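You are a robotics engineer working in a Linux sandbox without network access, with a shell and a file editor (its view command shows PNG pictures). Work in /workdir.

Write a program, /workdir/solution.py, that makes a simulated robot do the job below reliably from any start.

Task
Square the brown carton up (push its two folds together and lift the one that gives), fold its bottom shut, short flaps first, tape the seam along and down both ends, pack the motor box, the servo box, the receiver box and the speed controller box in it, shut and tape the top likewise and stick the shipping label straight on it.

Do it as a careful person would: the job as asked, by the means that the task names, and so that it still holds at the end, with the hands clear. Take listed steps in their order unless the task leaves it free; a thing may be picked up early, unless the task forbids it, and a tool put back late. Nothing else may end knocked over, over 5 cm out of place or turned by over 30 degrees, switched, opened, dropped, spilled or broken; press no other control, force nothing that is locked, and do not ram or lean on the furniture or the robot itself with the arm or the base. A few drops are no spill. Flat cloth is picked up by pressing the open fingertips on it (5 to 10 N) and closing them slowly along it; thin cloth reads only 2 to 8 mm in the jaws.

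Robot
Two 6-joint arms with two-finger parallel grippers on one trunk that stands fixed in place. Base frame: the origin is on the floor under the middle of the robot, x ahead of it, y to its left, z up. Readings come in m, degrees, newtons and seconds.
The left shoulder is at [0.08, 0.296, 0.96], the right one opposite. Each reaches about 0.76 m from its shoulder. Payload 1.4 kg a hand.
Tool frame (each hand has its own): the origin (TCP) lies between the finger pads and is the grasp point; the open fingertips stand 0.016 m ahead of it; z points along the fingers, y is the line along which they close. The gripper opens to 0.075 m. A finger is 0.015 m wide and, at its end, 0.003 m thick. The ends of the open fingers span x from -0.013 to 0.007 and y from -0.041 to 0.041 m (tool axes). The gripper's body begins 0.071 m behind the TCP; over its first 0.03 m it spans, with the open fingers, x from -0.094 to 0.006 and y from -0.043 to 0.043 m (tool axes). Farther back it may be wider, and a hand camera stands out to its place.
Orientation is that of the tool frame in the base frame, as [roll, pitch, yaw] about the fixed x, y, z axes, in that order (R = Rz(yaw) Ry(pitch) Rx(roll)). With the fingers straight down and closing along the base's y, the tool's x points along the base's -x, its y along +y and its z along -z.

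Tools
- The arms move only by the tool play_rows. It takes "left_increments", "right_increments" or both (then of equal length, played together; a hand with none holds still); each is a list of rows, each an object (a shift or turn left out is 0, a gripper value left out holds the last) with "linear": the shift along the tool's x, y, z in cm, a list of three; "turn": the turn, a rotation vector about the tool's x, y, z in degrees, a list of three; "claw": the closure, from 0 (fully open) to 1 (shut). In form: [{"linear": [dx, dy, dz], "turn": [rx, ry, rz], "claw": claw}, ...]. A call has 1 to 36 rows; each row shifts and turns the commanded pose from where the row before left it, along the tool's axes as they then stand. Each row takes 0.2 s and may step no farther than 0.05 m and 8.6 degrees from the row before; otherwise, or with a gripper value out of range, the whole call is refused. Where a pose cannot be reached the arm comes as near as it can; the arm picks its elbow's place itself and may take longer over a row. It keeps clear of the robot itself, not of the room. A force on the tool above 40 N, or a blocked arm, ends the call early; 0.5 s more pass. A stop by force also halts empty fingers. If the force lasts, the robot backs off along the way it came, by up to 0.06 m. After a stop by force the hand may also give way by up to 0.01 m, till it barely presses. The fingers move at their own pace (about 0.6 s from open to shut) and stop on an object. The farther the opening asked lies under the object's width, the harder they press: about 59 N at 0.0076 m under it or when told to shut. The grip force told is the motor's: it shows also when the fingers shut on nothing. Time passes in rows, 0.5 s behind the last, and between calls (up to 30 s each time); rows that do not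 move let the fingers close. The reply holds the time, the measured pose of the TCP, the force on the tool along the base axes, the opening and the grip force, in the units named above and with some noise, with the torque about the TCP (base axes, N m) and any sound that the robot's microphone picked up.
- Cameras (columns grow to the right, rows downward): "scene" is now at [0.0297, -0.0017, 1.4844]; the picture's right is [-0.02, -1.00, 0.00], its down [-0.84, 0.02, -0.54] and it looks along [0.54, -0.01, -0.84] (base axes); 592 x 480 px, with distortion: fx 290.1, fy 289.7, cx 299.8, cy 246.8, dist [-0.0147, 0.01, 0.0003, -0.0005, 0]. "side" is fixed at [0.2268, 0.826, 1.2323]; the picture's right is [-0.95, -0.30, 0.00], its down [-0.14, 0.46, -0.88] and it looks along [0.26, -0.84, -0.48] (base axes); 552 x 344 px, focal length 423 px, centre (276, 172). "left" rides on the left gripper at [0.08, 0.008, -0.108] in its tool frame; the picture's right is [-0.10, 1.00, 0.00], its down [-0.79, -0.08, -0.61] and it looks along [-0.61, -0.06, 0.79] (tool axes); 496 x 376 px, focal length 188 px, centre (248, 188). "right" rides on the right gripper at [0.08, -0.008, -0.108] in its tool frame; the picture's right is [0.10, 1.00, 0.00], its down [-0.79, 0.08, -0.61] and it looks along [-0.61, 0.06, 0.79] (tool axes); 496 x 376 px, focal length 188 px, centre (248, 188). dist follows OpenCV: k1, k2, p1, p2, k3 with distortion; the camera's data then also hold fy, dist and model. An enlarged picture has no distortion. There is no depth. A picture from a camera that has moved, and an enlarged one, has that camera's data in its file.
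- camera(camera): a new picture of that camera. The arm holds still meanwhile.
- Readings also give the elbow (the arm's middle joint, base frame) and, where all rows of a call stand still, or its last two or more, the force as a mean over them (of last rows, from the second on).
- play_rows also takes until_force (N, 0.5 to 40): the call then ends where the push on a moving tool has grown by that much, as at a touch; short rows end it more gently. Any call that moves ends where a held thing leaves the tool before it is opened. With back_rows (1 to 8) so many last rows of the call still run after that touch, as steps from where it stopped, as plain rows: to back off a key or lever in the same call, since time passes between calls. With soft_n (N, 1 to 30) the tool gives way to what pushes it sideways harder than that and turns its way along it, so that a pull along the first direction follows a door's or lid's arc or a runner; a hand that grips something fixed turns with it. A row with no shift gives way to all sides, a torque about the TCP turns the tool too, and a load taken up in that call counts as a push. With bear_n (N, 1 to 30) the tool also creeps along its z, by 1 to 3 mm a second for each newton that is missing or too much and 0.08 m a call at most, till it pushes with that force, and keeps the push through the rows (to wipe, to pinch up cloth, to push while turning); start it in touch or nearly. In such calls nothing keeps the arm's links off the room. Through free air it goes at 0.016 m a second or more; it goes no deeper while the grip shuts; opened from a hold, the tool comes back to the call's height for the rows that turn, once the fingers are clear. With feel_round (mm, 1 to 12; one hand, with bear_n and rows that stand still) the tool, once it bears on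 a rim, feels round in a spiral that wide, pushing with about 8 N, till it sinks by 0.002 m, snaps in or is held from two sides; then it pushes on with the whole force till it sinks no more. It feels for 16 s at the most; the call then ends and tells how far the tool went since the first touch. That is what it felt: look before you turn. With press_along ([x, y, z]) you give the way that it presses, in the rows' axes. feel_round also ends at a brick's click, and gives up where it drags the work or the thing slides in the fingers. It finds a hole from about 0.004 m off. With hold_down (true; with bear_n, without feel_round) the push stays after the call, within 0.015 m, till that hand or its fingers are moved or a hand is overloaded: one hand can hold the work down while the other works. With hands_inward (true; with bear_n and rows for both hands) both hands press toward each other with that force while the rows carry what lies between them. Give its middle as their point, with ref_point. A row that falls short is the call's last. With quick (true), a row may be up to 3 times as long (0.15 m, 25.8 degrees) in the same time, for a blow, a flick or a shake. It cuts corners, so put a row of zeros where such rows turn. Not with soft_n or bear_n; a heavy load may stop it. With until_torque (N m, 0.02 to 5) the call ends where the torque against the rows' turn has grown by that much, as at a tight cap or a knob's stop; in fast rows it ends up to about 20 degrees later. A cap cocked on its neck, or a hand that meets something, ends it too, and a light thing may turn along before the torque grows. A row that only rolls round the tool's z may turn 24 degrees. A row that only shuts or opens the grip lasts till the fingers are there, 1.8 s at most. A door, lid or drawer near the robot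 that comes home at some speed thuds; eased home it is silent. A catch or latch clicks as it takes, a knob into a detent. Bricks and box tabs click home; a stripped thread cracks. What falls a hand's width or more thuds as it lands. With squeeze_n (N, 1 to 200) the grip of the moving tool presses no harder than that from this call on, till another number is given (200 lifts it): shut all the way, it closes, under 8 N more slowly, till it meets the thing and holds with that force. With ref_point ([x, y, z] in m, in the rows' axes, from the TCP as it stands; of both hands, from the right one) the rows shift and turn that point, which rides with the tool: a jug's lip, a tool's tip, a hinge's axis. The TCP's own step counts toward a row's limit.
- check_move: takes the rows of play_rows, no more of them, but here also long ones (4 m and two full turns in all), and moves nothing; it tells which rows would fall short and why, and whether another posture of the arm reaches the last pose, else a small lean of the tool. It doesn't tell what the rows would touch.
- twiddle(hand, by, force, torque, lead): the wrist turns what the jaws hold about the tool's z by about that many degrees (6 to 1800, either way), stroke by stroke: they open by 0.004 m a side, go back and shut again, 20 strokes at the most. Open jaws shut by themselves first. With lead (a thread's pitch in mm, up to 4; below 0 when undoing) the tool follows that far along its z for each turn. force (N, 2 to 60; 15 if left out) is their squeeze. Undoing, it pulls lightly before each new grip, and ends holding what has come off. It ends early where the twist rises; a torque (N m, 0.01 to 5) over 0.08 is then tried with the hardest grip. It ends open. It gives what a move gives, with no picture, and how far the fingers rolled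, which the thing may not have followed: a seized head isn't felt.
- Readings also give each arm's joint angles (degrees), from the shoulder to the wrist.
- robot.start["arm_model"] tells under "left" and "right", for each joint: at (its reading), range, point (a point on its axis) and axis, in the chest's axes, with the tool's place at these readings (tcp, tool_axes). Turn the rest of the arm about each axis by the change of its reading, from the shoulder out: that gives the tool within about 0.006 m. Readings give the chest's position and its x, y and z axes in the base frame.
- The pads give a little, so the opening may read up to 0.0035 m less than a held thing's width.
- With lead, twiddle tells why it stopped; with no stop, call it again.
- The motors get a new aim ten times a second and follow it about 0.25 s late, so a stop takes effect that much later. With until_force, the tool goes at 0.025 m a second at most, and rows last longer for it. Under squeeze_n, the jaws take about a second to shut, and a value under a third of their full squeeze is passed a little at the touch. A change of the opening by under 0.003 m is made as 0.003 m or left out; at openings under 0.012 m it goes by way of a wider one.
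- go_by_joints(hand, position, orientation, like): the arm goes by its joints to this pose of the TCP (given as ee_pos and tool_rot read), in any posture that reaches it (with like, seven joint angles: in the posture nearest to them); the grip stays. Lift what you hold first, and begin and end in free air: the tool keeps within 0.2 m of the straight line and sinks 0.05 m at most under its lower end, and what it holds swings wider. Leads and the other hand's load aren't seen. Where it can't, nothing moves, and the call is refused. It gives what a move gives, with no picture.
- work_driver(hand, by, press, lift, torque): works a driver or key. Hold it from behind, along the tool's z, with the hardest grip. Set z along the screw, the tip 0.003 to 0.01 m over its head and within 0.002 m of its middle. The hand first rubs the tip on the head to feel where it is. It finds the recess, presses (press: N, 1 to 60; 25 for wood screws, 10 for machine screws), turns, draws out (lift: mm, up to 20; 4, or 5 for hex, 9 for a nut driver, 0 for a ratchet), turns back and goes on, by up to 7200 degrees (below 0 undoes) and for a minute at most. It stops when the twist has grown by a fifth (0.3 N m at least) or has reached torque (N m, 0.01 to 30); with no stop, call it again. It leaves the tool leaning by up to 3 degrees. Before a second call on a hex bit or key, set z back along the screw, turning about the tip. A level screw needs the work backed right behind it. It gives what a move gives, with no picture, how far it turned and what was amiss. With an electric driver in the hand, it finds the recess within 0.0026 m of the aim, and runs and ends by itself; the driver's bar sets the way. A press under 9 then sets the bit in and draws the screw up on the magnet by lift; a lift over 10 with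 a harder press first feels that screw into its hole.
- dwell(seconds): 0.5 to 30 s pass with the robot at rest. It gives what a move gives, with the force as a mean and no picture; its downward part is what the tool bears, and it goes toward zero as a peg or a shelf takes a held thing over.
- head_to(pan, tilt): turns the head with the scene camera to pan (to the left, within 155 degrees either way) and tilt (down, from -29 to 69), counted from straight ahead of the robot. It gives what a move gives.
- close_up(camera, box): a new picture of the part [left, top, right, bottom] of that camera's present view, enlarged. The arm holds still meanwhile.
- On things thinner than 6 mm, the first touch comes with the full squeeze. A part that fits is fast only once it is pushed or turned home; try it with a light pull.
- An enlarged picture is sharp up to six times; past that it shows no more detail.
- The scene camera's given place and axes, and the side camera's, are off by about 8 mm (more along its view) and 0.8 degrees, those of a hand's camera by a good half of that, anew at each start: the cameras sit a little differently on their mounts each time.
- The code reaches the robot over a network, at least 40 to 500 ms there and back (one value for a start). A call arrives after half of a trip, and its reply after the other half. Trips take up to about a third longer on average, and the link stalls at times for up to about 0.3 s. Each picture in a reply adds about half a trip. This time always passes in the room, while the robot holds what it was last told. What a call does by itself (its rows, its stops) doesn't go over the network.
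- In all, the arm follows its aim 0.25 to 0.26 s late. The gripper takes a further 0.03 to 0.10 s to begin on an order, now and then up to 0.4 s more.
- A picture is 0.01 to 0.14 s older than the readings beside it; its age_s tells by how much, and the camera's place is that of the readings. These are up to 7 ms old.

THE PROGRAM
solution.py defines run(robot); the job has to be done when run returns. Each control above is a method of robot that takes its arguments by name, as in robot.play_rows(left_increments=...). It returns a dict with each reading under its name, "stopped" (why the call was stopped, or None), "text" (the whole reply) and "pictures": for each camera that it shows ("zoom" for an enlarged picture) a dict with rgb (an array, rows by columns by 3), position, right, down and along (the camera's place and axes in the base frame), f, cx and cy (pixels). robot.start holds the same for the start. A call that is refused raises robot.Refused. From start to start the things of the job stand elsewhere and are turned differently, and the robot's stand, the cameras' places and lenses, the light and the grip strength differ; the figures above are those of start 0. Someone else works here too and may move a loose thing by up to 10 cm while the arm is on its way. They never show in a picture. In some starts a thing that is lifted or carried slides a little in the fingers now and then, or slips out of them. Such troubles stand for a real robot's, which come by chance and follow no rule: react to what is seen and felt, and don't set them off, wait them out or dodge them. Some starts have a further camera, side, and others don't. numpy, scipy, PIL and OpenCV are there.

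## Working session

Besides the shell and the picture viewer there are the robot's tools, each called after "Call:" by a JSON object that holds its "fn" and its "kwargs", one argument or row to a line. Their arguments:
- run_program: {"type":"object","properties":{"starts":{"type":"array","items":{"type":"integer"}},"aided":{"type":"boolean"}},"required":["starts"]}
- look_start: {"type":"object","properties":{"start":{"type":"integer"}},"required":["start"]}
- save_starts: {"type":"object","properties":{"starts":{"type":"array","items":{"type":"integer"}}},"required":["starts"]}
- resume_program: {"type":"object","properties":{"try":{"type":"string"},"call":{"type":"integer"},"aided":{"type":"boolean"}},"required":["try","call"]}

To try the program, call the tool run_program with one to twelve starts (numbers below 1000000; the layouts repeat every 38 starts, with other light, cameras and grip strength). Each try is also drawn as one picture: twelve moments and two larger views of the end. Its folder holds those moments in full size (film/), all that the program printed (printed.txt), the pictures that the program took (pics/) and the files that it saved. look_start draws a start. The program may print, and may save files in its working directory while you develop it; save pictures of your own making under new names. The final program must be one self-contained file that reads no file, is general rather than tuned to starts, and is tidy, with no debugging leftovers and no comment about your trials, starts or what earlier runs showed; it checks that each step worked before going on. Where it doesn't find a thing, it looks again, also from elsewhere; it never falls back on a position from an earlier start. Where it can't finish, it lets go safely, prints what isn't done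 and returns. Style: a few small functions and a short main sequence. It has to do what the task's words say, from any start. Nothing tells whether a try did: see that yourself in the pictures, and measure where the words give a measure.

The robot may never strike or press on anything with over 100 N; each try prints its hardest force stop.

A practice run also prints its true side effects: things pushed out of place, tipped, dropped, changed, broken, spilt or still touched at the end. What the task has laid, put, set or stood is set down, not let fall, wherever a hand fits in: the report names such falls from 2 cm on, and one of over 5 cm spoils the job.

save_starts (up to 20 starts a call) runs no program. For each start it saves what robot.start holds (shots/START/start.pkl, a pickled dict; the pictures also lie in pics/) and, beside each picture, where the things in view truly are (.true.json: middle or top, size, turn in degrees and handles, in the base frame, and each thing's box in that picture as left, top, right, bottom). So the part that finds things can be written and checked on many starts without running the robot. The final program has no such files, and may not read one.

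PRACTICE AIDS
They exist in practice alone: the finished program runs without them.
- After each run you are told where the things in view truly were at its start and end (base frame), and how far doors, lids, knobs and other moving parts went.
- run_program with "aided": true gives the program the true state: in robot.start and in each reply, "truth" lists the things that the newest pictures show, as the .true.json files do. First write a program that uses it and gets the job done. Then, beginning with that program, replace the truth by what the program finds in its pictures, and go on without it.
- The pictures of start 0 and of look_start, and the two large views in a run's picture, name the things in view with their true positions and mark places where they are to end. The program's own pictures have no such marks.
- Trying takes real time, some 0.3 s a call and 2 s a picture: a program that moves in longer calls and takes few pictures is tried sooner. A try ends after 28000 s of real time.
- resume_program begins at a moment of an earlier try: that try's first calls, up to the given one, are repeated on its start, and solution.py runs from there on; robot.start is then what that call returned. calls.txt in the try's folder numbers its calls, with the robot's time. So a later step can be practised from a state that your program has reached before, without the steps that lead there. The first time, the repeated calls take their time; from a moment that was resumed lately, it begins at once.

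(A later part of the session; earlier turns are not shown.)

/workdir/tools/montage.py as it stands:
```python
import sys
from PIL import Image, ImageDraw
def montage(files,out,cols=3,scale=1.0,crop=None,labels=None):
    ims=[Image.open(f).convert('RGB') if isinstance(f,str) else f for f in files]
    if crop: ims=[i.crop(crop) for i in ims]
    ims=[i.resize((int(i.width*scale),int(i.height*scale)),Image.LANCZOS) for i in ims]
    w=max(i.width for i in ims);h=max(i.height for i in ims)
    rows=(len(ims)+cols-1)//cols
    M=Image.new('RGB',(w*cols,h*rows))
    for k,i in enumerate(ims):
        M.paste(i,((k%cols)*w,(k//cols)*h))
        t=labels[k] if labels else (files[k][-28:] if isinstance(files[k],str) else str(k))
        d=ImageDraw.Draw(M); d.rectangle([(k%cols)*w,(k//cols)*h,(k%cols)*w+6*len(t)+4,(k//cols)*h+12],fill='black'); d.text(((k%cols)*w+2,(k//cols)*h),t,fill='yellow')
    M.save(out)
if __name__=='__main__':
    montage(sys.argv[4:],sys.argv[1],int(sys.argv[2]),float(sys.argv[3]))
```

Call:
{"fn": "resume_program", "kwargs": {
  "try": "runs/059_start15",
  "call": 181,
  "aided": true
}}

```text
start 15: the program ran to its end; ended at 415 s after 21 calls; force stops 0; side effects: none; picture: runs/060_start15/film.png
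truly, at the start (base frame, m): brown carton middle [0.373, 0.127, 0.722], turned -94.0 degrees; motor box middle [0.569, -0.27, 0.739], turned -101.0 degrees; brown carton inside top [0.328, 0.13, 0.798], turned -94.0 degrees; servo box middle [0.447, -0.374, 0.735], turned 75.0 degrees; receiver box middle [0.429, -0.224, 0.732], turned 34.0 degrees; speed controller box middle [0.54, -0.132, 0.734], turned -75.0 degrees; shipping label middle [0.555, 0.377, 0.795], turned -91.0 degrees; brown carton left wall middle [0.375, 0.157, 0.728], turned to 2.0 degrees (shut 90.0, open 0.0); brown carton left bottom flap middle [0.29, 0.162, 0.728], turned to 0.0 degrees (shut 90.0, open 0.0); brown carton front bottom flap middle [0.284, 0.133, 0.722], turned to 0.0 degrees (shut 90.0, open 0.0); brown carton left top flap middle [0.46, 0.152, 0.728], turned to 0.0 degrees (shut 90.0, open 0.0); brown carton front top flap middle [0.462, 0.122, 0.722], turned to 0.0 degrees (shut 90.0, open 0.0); brown carton back wall middle [0.364, -0.022, 0.731], turned to 178.0 degrees (shut 90.0, open 0.0); brown carton back bottom flap middle [0.275, -0.017, 0.731], turned to 0.0 degrees (shut 90.0, open 0.0); brown carton back top flap middle [0.452, -0.028, 0.731], turned to 0.0 degrees (shut 90.0, open 0.0); brown carton right wall middle [0.362, -0.053, 0.724], turned to 2.0 degrees (shut 90.0, open 0.0)
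truly, at the end (base frame, m): brown carton middle [0.36, 0.116, 0.846], turned -144.0 degrees; motor box middle [0.569, -0.27, 0.739], turned -101.0 degrees; brown carton inside top [0.405, 0.054, 0.891], turned -144.0 degrees; servo box middle [0.447, -0.374, 0.735], turned 75.0 degrees; receiver box middle [0.429, -0.224, 0.732], turned 34.0 degrees; speed controller box middle [0.54, -0.132, 0.734], turned -75.0 degrees; shipping label middle [0.361, 0.058, 0.899], turned -55.0 degrees; brown carton right bottom flap middle [0.348, 0.011, 0.893], turned to 90.0 degrees (shut 90.0, open 0.0); brown carton right wall middle [0.316, -0.01, 0.846], turned to 87.6 degrees (shut 90.0, open 0.0); brown carton front bottom flap middle [0.382, 0.085, 0.897], turned to 90.3 degrees (shut 90.0, open 0.0); brown carton back bottom flap middle [0.423, 0.019, 0.897], turned to 90.2 degrees (shut 90.0, open 0.0); brown carton back wall middle [0.445, -0.011, 0.846], turned to 92.4 degrees (shut 90.0, open 0.0); brown carton right top flap middle [0.316, -0.01, 0.762], turned to -0.0 degrees (shut 90.0, open 0.0); brown carton left bottom flap middle [0.457, 0.094, 0.893], turned to 90.0 degrees (shut 90.0, open 0.0); brown carton front top flap middle [0.36, 0.116, 0.758], turned to 1.0 degrees (shut 90.0, open 0.0); brown carton back top flap middle [0.445, -0.011, 0.758], turned to 0.1 degrees (shut 90.0, open 0.0)
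truly, parts that move: brown carton left wall turns from 90 (shut) to 0 (open) degrees: 2 at the start, 2 to 87.6 on the way, 87.6 at the end; brown carton left bottom flap turns from 90 (shut) to 0 (open) degrees: 0 at the start, 0 to 90 on the way, 90 at the end; brown carton front bottom flap turns from 90 (shut) to 0 (open) degrees: 0 at the start, 0 to 90.3 on the way, 90.3 at the end; brown carton left top flap turns from 90 (shut) to 0 (open) degrees: 0 at the start, 0 to 1.1 on the way, 1.1 at the end; brown carton front top flap turns from 90 (shut) to 0 (open) degrees: 0 at the start, -0.4 to 1 on the way, 1 at the end; brown carton back wall turns from 90 (shut) to 0 (open) degrees: 178 at the start, 92.4 to 178 on the way, 92.4 at the end; brown carton back bottom flap turns from 90 (shut) to 0 (open) degrees: 0 at the start, 0 to 90.3 on the way, 90.2 at the end; brown carton back top flap turns from 90 (shut) to 0 (open) degrees: 0 at the start, 0 to 1.6 on the way, 0.1 at the end
press r t=395.3 at [0.3986 0.0551 0.9147] err [ 2.6  9.4 15.3] rot [ 4.5 -1.4  1. ] F [-1.3, -1.2, 10.4] gap 0.0 
   label [([0.363, 0.057, 0.906], -55.0, 10)]
up r t=397.9 at [0.3954 0.0522 0.9362] err [-0.9 -1.7 -0.8] rot [-0.3 -0.7 -0.1] F [-7.6, -4.4, -2.5] gap 0.0 
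   label [([0.363, 0.057, 0.906], -55.0, 8)]
   label [([0.363, 0.056, 0.905], -55.0, 4)]
out l t=401.7 at [0.2971 0.015  0.9113] err [1.1 2.2 0.3] rot [-0.1 -0.1 -0.1] F [1.7, 0.4, -0.9] gap 0.0123 
   label [([0.363, 0.056, 0.9], -55.0, 3)]
!! margin out left -2.6 [ 76.6276  16.6846 155.0101 -49.6671 160.8868 120.5855]
    ['left hand out of reach, approached as far as the arm can: row 4 (row 4: joint 6 at its end (1 is at the shoulder); short by 0.007 m and 1.0 degrees)']
    STOP None [('left', array([0.2863, 0.0069, 0.9107]), array([ 75.,  18., 157., -57., 159., 117.]), array([-0.9,  1.8,  2. ]))]
out l t=403.8 at [0.2863 0.0069 0.9107] err [ 6.4  5.8 -0.3] rot [-0.1 -0.5 -0.2] F [-0.9, 1.8, 2.0] gap 0.0123 STOP
   label [([0.363, 0.056, 0.9], -55.0, 3)]
!! margin out left -56.2 [ 92.2382 -19.8496 159.1588  34.8971 170.4699 174.2447]
    ['left hand out of reach, approached as far as the arm can: row 2 (row 2: joint 6 at its end (1 is at the shoulder); short by 0.019 m and 1.0 degrees)']
    STOP None [('left', array([0.2791, 0.0212, 0.9175]), array([ 76.,  13., 160., -55., 160., 117.]), array([ 1.5, -1.8, -3.7]))]
out l t=405.6 at [0.2791 0.0212 0.9175] err [ 63.3 -82.8 -43.3] rot [ 0.2 -0.1 -0.1] F [1.5, -1.8, -3.7] gap 0.0123 STOP
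wipe r t=408.8 at [0.3336 0.0099 0.9138] err [ 2.4 11.2 13.3] rot [ 4.9 -1.2  1. ] F [3.0, 2.1, 10.7] gap 0.0 
   label [([0.361, 0.058, 0.899], -55.0, 0)]
up r t=412.6 at [ 0.4015 -0.0915  0.9683] err [-0.7 -1.3  1.3] rot [-0.4 -0.4 -0.1] F [-7.1, -0.1, -1.7] gap 0.0 
!! margin  left -44.7 [ 90.3874  -9.6306 167.7004   4.9426 170.19   162.6992]
    ['left hand out of reach, approached as far as the arm can: row 1 (row 1: joint 6 at its end (1 is at the shoulder); short by 0.023 m and 1.0 degrees)']
    STOP None [('left', array([0.2739, 0.0333, 0.9169]), array([ 76.,  12., 163., -58., 161., 117.]), array([ 2.9, -3.4, -5.5]))]
 l t=413.8 at [0.2739 0.0333 0.9169] err [ 53.6 -68.7  -0.6] rot [ 0.1 -0.4 -0.1] F [2.9, -3.4, -5.5] gap 0.0123 STOP
   label [([0.361, 0.058, 0.899], -55.0, 0)]
   label [([0.361, 0.058, 0.899], -55.0, 0)]
   label [([0.361, 0.058, 0.899], -55.0, 0)]
```

```bash
cd /workdir; python3 tools/montage.py v/b.png 3 0.95 $(ls runs/060*/pics/*zoom.png | tail -9); tail -1 runs/060*/calls.txt
```

```text
202 415.1 s close_up
```

View /workdir/v/b.png

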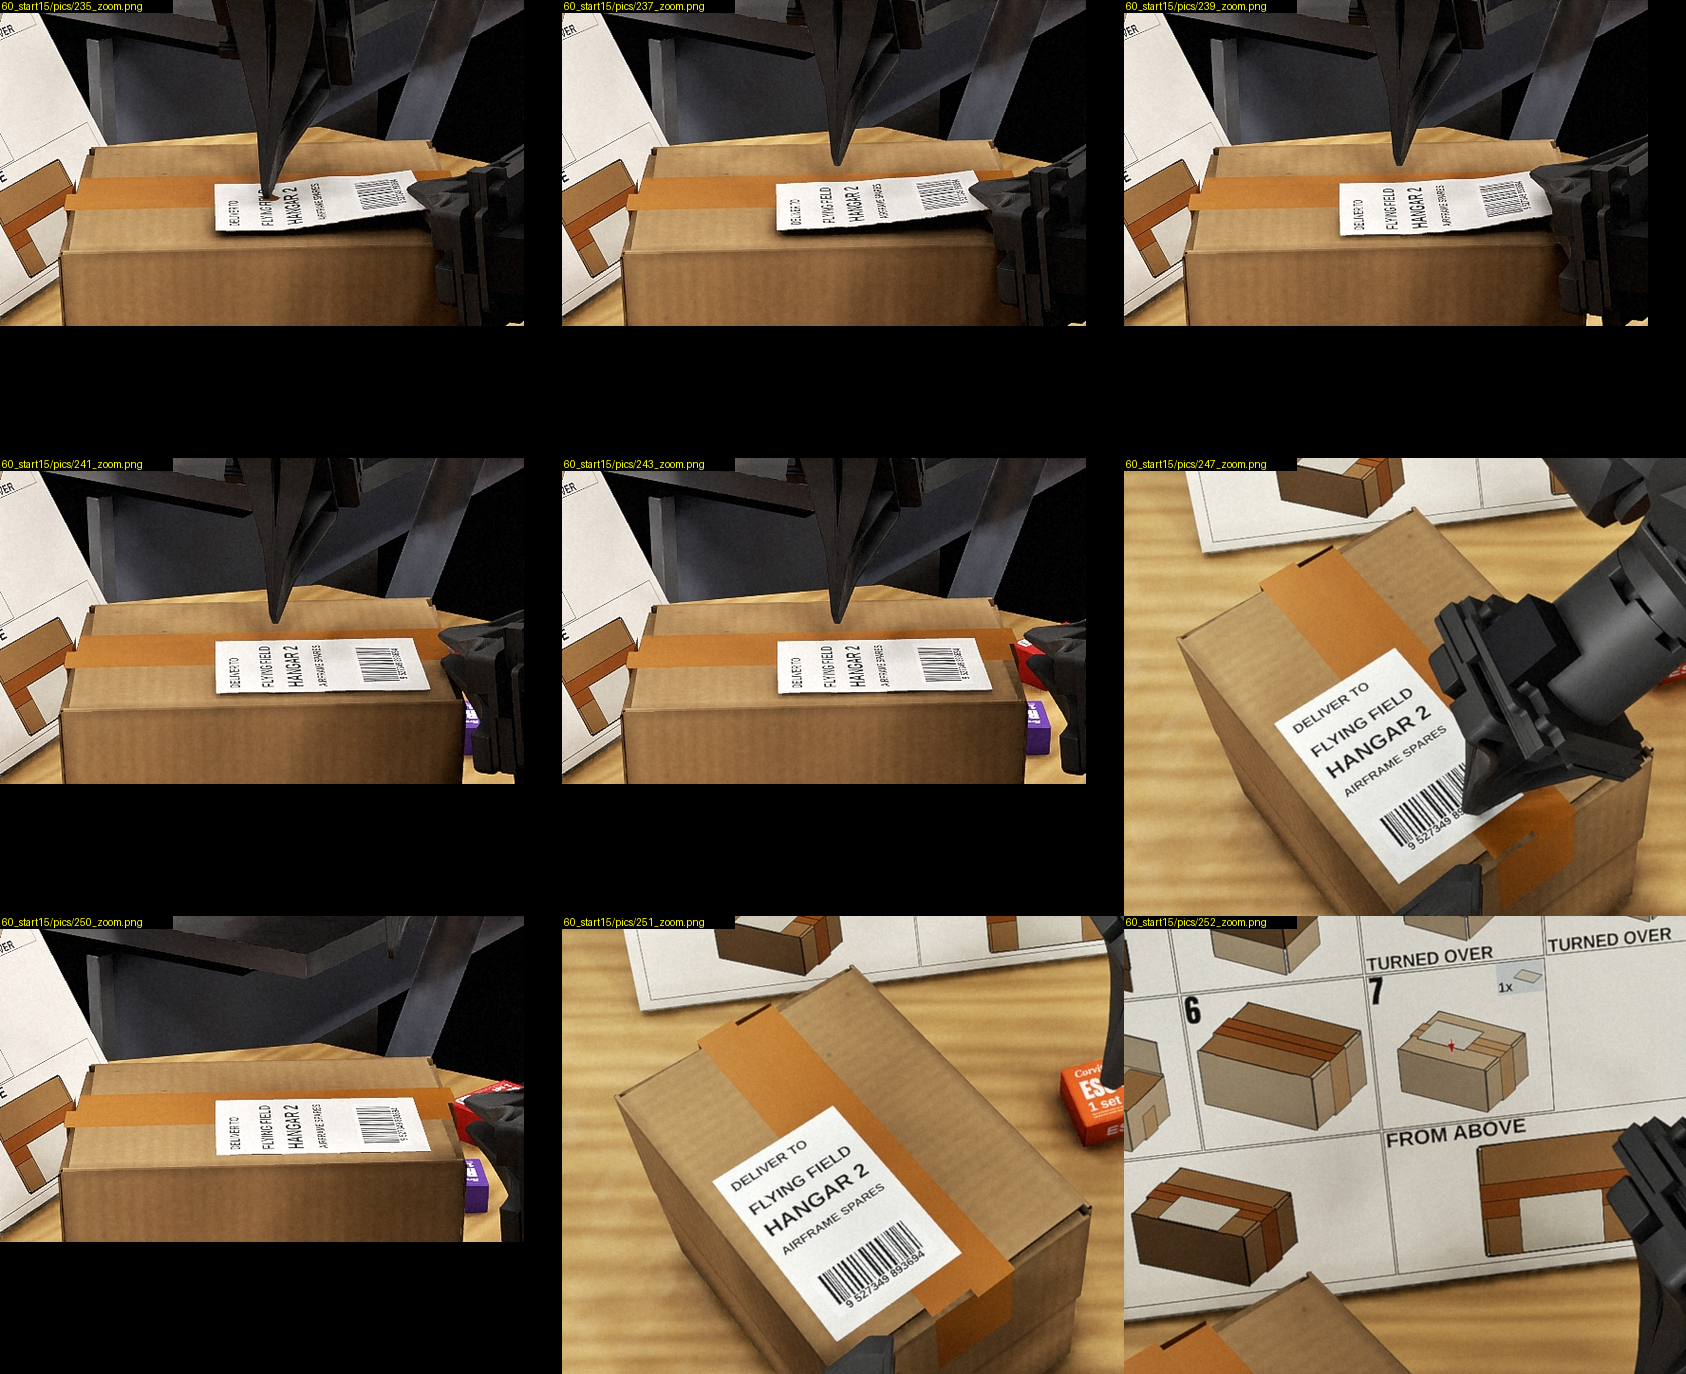

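```bash
cd /workdir; cat src/base.py src/body.py src/rig.py
```

```text
import numpy as np
import cv2
from scipy.optimize import least_squares
from scipy.spatial.distance import cdist
from scipy.spatial.transform import Rotation, Slerp

TABLE = 0.72
HANDS = ("left", "right")
OTHER = {"left": "right", "right": "left"}
SIDE = {"left": 1.0, "right": -1.0}
X, Y, Z = np.eye(3)
DOWN = np.diag([-1.0, 1.0, -1.0])
CUBE = np.array([(i, j, k) for i in (-1, 1) for j in (-1, 1) for k in (-1, 1)], float)
# name: half sizes, and the hue, its spread and the least saturation of the colour
BOXES = {"motor box": ((0.028, 0.026, 0.019), (221, 22, 0.3)),
         "servo box": ((0.0375, 0.0225, 0.015), (358, 13, 0.45)),
         "receiver box": ((0.040, 0.024, 0.012), (280, 35, 0.25)),
         "speed controller box": ((0.045, 0.025, 0.014), (20, 10, 0.62))}
OPEN = 0.075
TIP = np.array([-0.003, 0.0, 0.016])
STIFFNESS = np.array([350.0, 400, 350, 14, 14, 12])
JOINT_LOW = np.array([-148.0, -88, 2, -88, 2, -118])
JOINT_HIGH = np.array([173.0, 118, 175, 88, 178, 118])


class Trouble(Exception):
    """A step could not be done."""


def sind(degrees):
    return np.sin(np.radians(degrees))


def cosd(degrees):
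    return np.cos(np.radians(degrees))


def vec(*a):
    return np.array(a, float)


def unit(v):
    return np.asarray(v, float) / np.linalg.norm(v)


def rot(axis, degrees):
    return Rotation.from_rotvec(np.multiply.outer(np.radians(degrees), unit(axis))).as_matrix()


def turn_of(R):
    return Rotation.from_matrix(R).as_rotvec(degrees=True)


def heading(v):
    return np.degrees(np.arctan2(v[1], v[0]))


def wrap(a, period=360.0):
    return (a + period / 2) % period - period / 2


def frame(z, x=None, y=None):
    """Tool orientation with the fingers along z and its x (or y) axis as near as possible to the one given."""
    z = unit(z)
    if x is None:
        x = np.cross(y, z)
    x = unit(x - (x @ z) * z)
    return np.column_stack([x, np.cross(z, x), z])


def joints_for(hand, p, R):
    """The six joint angles for a tool pose, or None when it is too far."""
    s = SIDE[hand]
    w = p - 0.1663 * R[:, 2] - 0.044 * R[:, 0] - vec(0.06, 0.3 * s, 0.96)
    pan = np.degrees(np.arctan2(w[1], w[0]))
    local = rot(Z, -pan) @ R
    swing = np.degrees(np.arcsin(np.clip(local[1, 2], -1, 1)))
    pitch = np.arctan2(-local[2, 2], local[0, 2])
    rest = (rot(Y, np.degrees(pitch)) @ rot(Z, swing)).T @ local
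    roll = np.degrees(np.arctan2(rest[2, 1], rest[1, 1]))
    r, h = np.hypot(w[0], w[1]) - 0.02 - 0.074 * np.cos(pitch), w[2] + 0.074 * np.sin(pitch)
    upper, fore = 0.264, np.hypot(0.245, 0.06)
    c = (r * r + h * h - upper ** 2 - fore ** 2) / (2 * upper * fore)
    if abs(c) > 1:
        return None
    bend = np.arccos(c)
    shoulder = np.degrees(np.arctan2(r, h) - np.arctan2(fore * np.sin(bend), upper + fore * np.cos(bend)))
    elbow = np.degrees(bend + np.arctan2(0.06, 0.245))
    return vec(-s * pan, shoulder, elbow, np.degrees(pitch) - shoulder - elbow + 90, 90 + s * swing, -s * roll)


def margin(hand, p, R):
    """Degrees left to the nearest joint limit (or to the stretched elbow); below 0 the pose is out of reach."""
    q = joints_for(hand, p, R)
    if q is None:
        return -90.0
    return min((q - JOINT_LOW).min(), (JOINT_HIGH - q).min(), q[2] - 22)


def links(hand, q):
    """Origins and axes of the upper arm, the forearm, the wrist link and the tool, for one or many postures."""
    s, q = SIDE[hand], np.transpose(q)
    plane = rot(Z, -s * q[0])
    upper = plane @ rot(Y, q[1])
    fore = upper @ rot(Y, q[2] - 90)
    link = fore @ rot(Y, q[3])
    R = link @ rot(Z, s * (q[4] - 90)) @ rot(Y, 90) @ rot(Z, -s * q[5])
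    elbow = vec(0.06, 0.3 * s, 0.96) + plane @ (0.02 * X) + upper @ (0.264 * Z)
    knuckle = elbow + fore @ vec(0.245, 0, 0.06)
    wrist = knuckle + link @ (0.074 * X)
    return (elbow, upper), (knuckle, fore), (wrist, link), (wrist + R @ vec(0.044, 0, 0.1663), R)


def pose_at(hand, q):
    return links(hand, q)[-1]


LEVEL = np.eye(3)
TABLE_BLOCK = vec(0.6, 0.1, 0.36), LEVEL, vec(0.5, 0.8, 0.36)
FIXED = [(vec(0.04, 0, 0.5), LEVEL, vec(0.123, 0.44, 0.358)), (vec(-0.06, 0, 1.2), LEVEL, vec(0.04, 0.04, 0.4)),
         (vec(0.045, 0.3, 0.9), LEVEL, vec(0.062, 0.062, 0.052)), (vec(0.045, -0.3, 0.9), LEVEL, vec(0.062, 0.062, 0.052)),
         (vec(0.75, -0.8, 1.0), LEVEL, vec(0.3, 0.24, 0.5)), (vec(1.1, 0, 1.0), LEVEL, vec(0.2, 1.0, 0.5))]


def arm_balls(hand, q, gap=0.0, load=()):
    """The arm in one or many postures as balls (x, y, z, radius), fingers first, with what it holds last."""
    tool = [(-0.003, y * (gap / 2 + 0.002), 0.010, 0.006) for y in (-1, 1)]
    tool += [(x, y * (gap / 2 + 0.003), z, 0.010) for y in (-1, 1)
             for x, z in ((-0.005, -0.008), (-0.004, -0.03), (-0.024, -0.03), (-0.004, -0.055), (-0.03, -0.055), (-0.052, -0.055))]
    tool += [(x, y, -0.086, 0.017) for x in (-0.011, -0.044, -0.077) for y in (-0.028, 0, 0.028)]
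    tool += [(-0.044, 0, z, 0.033) for z in (-0.115, -0.14, -0.166)]
    tool += [(0.02, 0, -0.125, 0.008), (0.05, 0, -0.122, 0.008), (0.088, 0, -0.118, 0.02)]
    wrist = [(0, 0, 0.062, 0.038), (-0.04, 0, 0.045, 0.035), (-0.074, 0, 0, 0.045)]
    fore = [(-t, 0, 0, 0.04) for t in (0.05, 0.1, 0.15, 0.2)]
    upper = [(0, 0, 0, 0.05), (0, 0, -0.08, 0.045)]
    frames = links(hand, np.atleast_2d(q))
    balls = []
    for k, local in ((3, tool), (2, wrist), (1, fore), (0, upper), (3, load)):
        (p, R), local = frames[k], np.reshape(local, (-1, 4))
        middles = p[:, None] + local[:, :3] @ R.transpose(0, 2, 1)
        balls.append(np.concatenate([middles, np.broadcast_to(local[:, 3:], middles.shape[:2] + (1,))], axis=2))
    return np.concatenate(balls, axis=1)


def clearance(balls, blocks, others=None):
    """For each posture, the least distance from its balls to any block (middle, axes, half sizes) or other ball."""
    least = np.ones(balls.shape[:-1])
    for middle, axes, half in blocks:
        out = np.abs((balls[..., :3] - middle) @ axes) - half
        least = np.minimum(least, np.linalg.norm(np.maximum(out, 0), axis=-1) + np.minimum(out.max(axis=-1), 0))
    if others is not None:
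        apart = cdist(balls[..., :3].reshape(-1, 3), others[:, :3]) - others[:, 3]
        least = np.minimum(least, apart.min(axis=1).reshape(least.shape))
    return (least - balls[..., 3]).min(axis=-1)


def stride(a, b, step=2.0):
    return np.linspace(a, b, int(np.abs(b - a).max() / step) + 2)


def find_route(start, goal, room, keep=0.025):
    """Postures from start to goal, joined by straight lines in the joints, along which room(postures) stays clear."""
    ends = np.array([start, goal])
    tight = np.minimum(room(ends) - 0.002, keep)

    def free(a, b):
        way = stride(a, b)
        need = np.min([t + 0.0008 * np.abs(way - end).max(axis=1) for t, end in zip(tight, ends)], axis=0)
        return (room(way) >= np.minimum(need, keep)).all()
    if free(start, goal):
        return [start, goal]
    dice = np.random.default_rng(0)
    trees = [[start]], [[goal]]
    for turn in range(1500):
        grown, other = trees[turn % 2], trees[1 - turn % 2]
        aim = np.clip(start + (goal - start) * dice.uniform() + dice.normal(0, 15 + turn / 25, 6), JOINT_LOW + 8, JOINT_HIGH - 8)
        aim[2] = max(aim[2], 28)
        way = min(grown, key=lambda w: np.linalg.norm(w[-1] - aim))
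        aim = way[-1] + (aim - way[-1]) * min(1, 30 / np.linalg.norm(aim - way[-1]))
        if not free(way[-1], aim):
            continue
        grown.append(way + [aim])
        back = min(other, key=lambda w: np.linalg.norm(w[-1] - aim))
        if free(aim, back[-1]):
            way = (way + [aim] + back[::-1])[::1 - 2 * (turn % 2)]
            short, k = [start], 0
            while k < len(way) - 1:
                k = next(j for j in range(len(way) - 1, k, -1) if j == k + 1 or free(way[k], way[j]))
                short.append(way[k])
            return short
    raise Trouble("no free way for the arm")


def between(a, b, t):
    return a[0] + (b[0] - a[0]) * t, a[1] @ Rotation.from_rotvec(t * turn_of(a[1].T @ b[1]), degrees=True).as_matrix()


def jacobian(hand, q, point):
    """How a point of the tool (in tool axes) shifts for each joint's turn, in metres a radian."""
    def place(q):
        p, R = pose_at(hand, q)
        return p + R @ point
    return np.column_stack([place(q + 0.01 * d) - place(q) for d in np.eye(6)]) / np.radians(0.01)


def loaded(hand, pose, force, point=TIP):
    """The aim that leaves the soft arm at this pose while it pushes with this force."""
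    q = joints_for(hand, *pose)
    return pose_at(hand, q + np.degrees(jacobian(hand, q, point).T @ force / STIFFNESS))


def at(place, R, point=TIP):
    """The tool pose that brings a point of the tool to a place."""
    return place - R @ point, R


class Rig:
    """The robot, with its poses and pictures corrected by the calibration."""

    def __init__(self, robot):
        self.robot, self.reply = robot, robot.start
        self.zero = {hand: np.zeros(6) for hand in HANDS}
        self.mount = {camera: np.zeros(6) for camera in HANDS + ("scene",)}
        self.sent = {hand: self.read(hand) for hand in HANDS}
        self.things, self.load = {}, {hand: () for hand in HANDS}
        self.weight = {hand: (0.0, TIP) for hand in HANDS}

    def read(self, hand):
        return vec(*self.reply[hand + "_ee_pos"]), Rotation.from_euler("xyz", self.reply[hand + "_tool_rot"], degrees=True).as_matrix()

    def shifted(self, hand, pose, sign):
        q = joints_for(hand, *pose)
        if q is None:
            raise Trouble("the %s hand cannot reach" % hand)
        return pose_at(hand, q + sign * self.zero[hand])

    def pose(self, hand):
        return self.shifted(hand, self.read(hand), 1)

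    def aim(self, hand):
        return loaded(hand, self.shifted(hand, self.sent[hand], 1), -self.weight[hand][0] * Z, self.weight[hand][1])

    def order(self, hand, pose):
        return self.shifted(hand, loaded(hand, pose, self.weight[hand][0] * Z, self.weight[hand][1]), -1)

    def tip(self, hand):
        p, R = self.pose(hand)
        return p + R @ TIP

    def force(self, hand):
        return vec(*self.reply[hand + "_contact_force"])

    def gap(self, hand):
        return self.reply[hand + "_finger_gap"]

    def move(self, ways, step=0.035, turn=7.0, claw=None, **options):
        """Leads one or both hands through way points, in step with each other. Tells whether it ran to the end."""
        count = max(len(way) for way in ways.values())
        ways = {hand: [self.sent[hand]] + [self.order(hand, way[min(k, len(way) - 1)]) for k in range(count)] for hand, way in ways.items()}
        poses = {hand: [] for hand in ways}
        for k in range(count):
            rows = int(np.ceil(max([1.0] + [max(np.linalg.norm(w[k + 1][0] - w[k][0]) / step,
                                                np.linalg.norm(turn_of(w[k][1].T @ w[k + 1][1])) / turn) for w in ways.values()])))
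            for hand, w in ways.items():
                poses[hand] += [between(w[k], w[k + 1], (i + 1) / rows) for i in range(rows)]
        for first in range(0, len(poses[hand]), 36):
            call = {}
            for hand in ways:
                call[hand + "_increments"] = rows = []
                for p, R in poses[hand][first:first + 36]:
                    p0, R0 = self.sent[hand]
                    rows.append({"linear": (100 * R0.T @ (p - p0)).tolist(), "turn": turn_of(R0.T @ R).tolist()})
                    if claw is not None:
                        rows[-1]["claw"] = float(claw)
                    self.sent[hand] = p, R
            self.reply = self.robot.play_rows(**call, **options)
            if self.reply["stopped"] or "out of reach" in self.reply["text"]:
                self.sent.update({hand: self.read(hand) for hand in (HANDS if self.reply["stopped"] else ways)})
                return False
        return True

    def settle(self, goals, **options):
        """Makes up for what the joints' friction has left of the way to a pose in free air."""
        ways = {}
        for hand, goal in goals.items():
            q = joints_for(hand, *self.aim(hand)) + joints_for(hand, *goal) - joints_for(hand, *self.pose(hand))
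            ways[hand] = [pose_at(hand, q)]
        return self.move(ways, **options)

    def grip(self, hand, opening, **options):
        return self.move({hand: [self.aim(hand)]}, claw=1 - opening / OPEN, **options)


    def room(self, hand, gap=None, but=()):
        """A function that tells how much room the arm has in given postures, with all else as it stands now."""
        other = OTHER[hand]
        balls = arm_balls(other, joints_for(other, *self.pose(other)), self.gap(other), self.load[other])[0]
        blocks = FIXED + [TABLE_BLOCK] + [block for name, parts in self.things.items() if name not in but for block in parts]
        gap = self.gap(hand) if gap is None else gap
        return lambda q: clearance(arm_balls(hand, q, gap, self.load[hand]), blocks, balls)

    def route(self, hand, goal, gap=None):
        end = joints_for(hand, *goal)
        if end is None or margin(hand, *goal) < -3:
            raise Trouble("the %s hand cannot reach" % hand)
        way = find_route(joints_for(hand, *self.aim(hand)), end, self.room(hand, max(self.gap(hand), gap or 0)))
        return [pose_at(hand, q) for a, b in zip(way, way[1:]) for q in stride(a, b, 6.0)[1:]]

    def travel(self, hand, goal, then=(), opening=None):
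        """Takes a hand through free air to a pose, and straight on through further ones."""
        claw = None if opening is None else 1 - opening / OPEN
        if not self.move({hand: self.route(hand, goal, opening) + list(then)}, step=0.045, turn=8.0, claw=claw):
            raise Trouble("the %s arm was stopped on its way" % hand)
```

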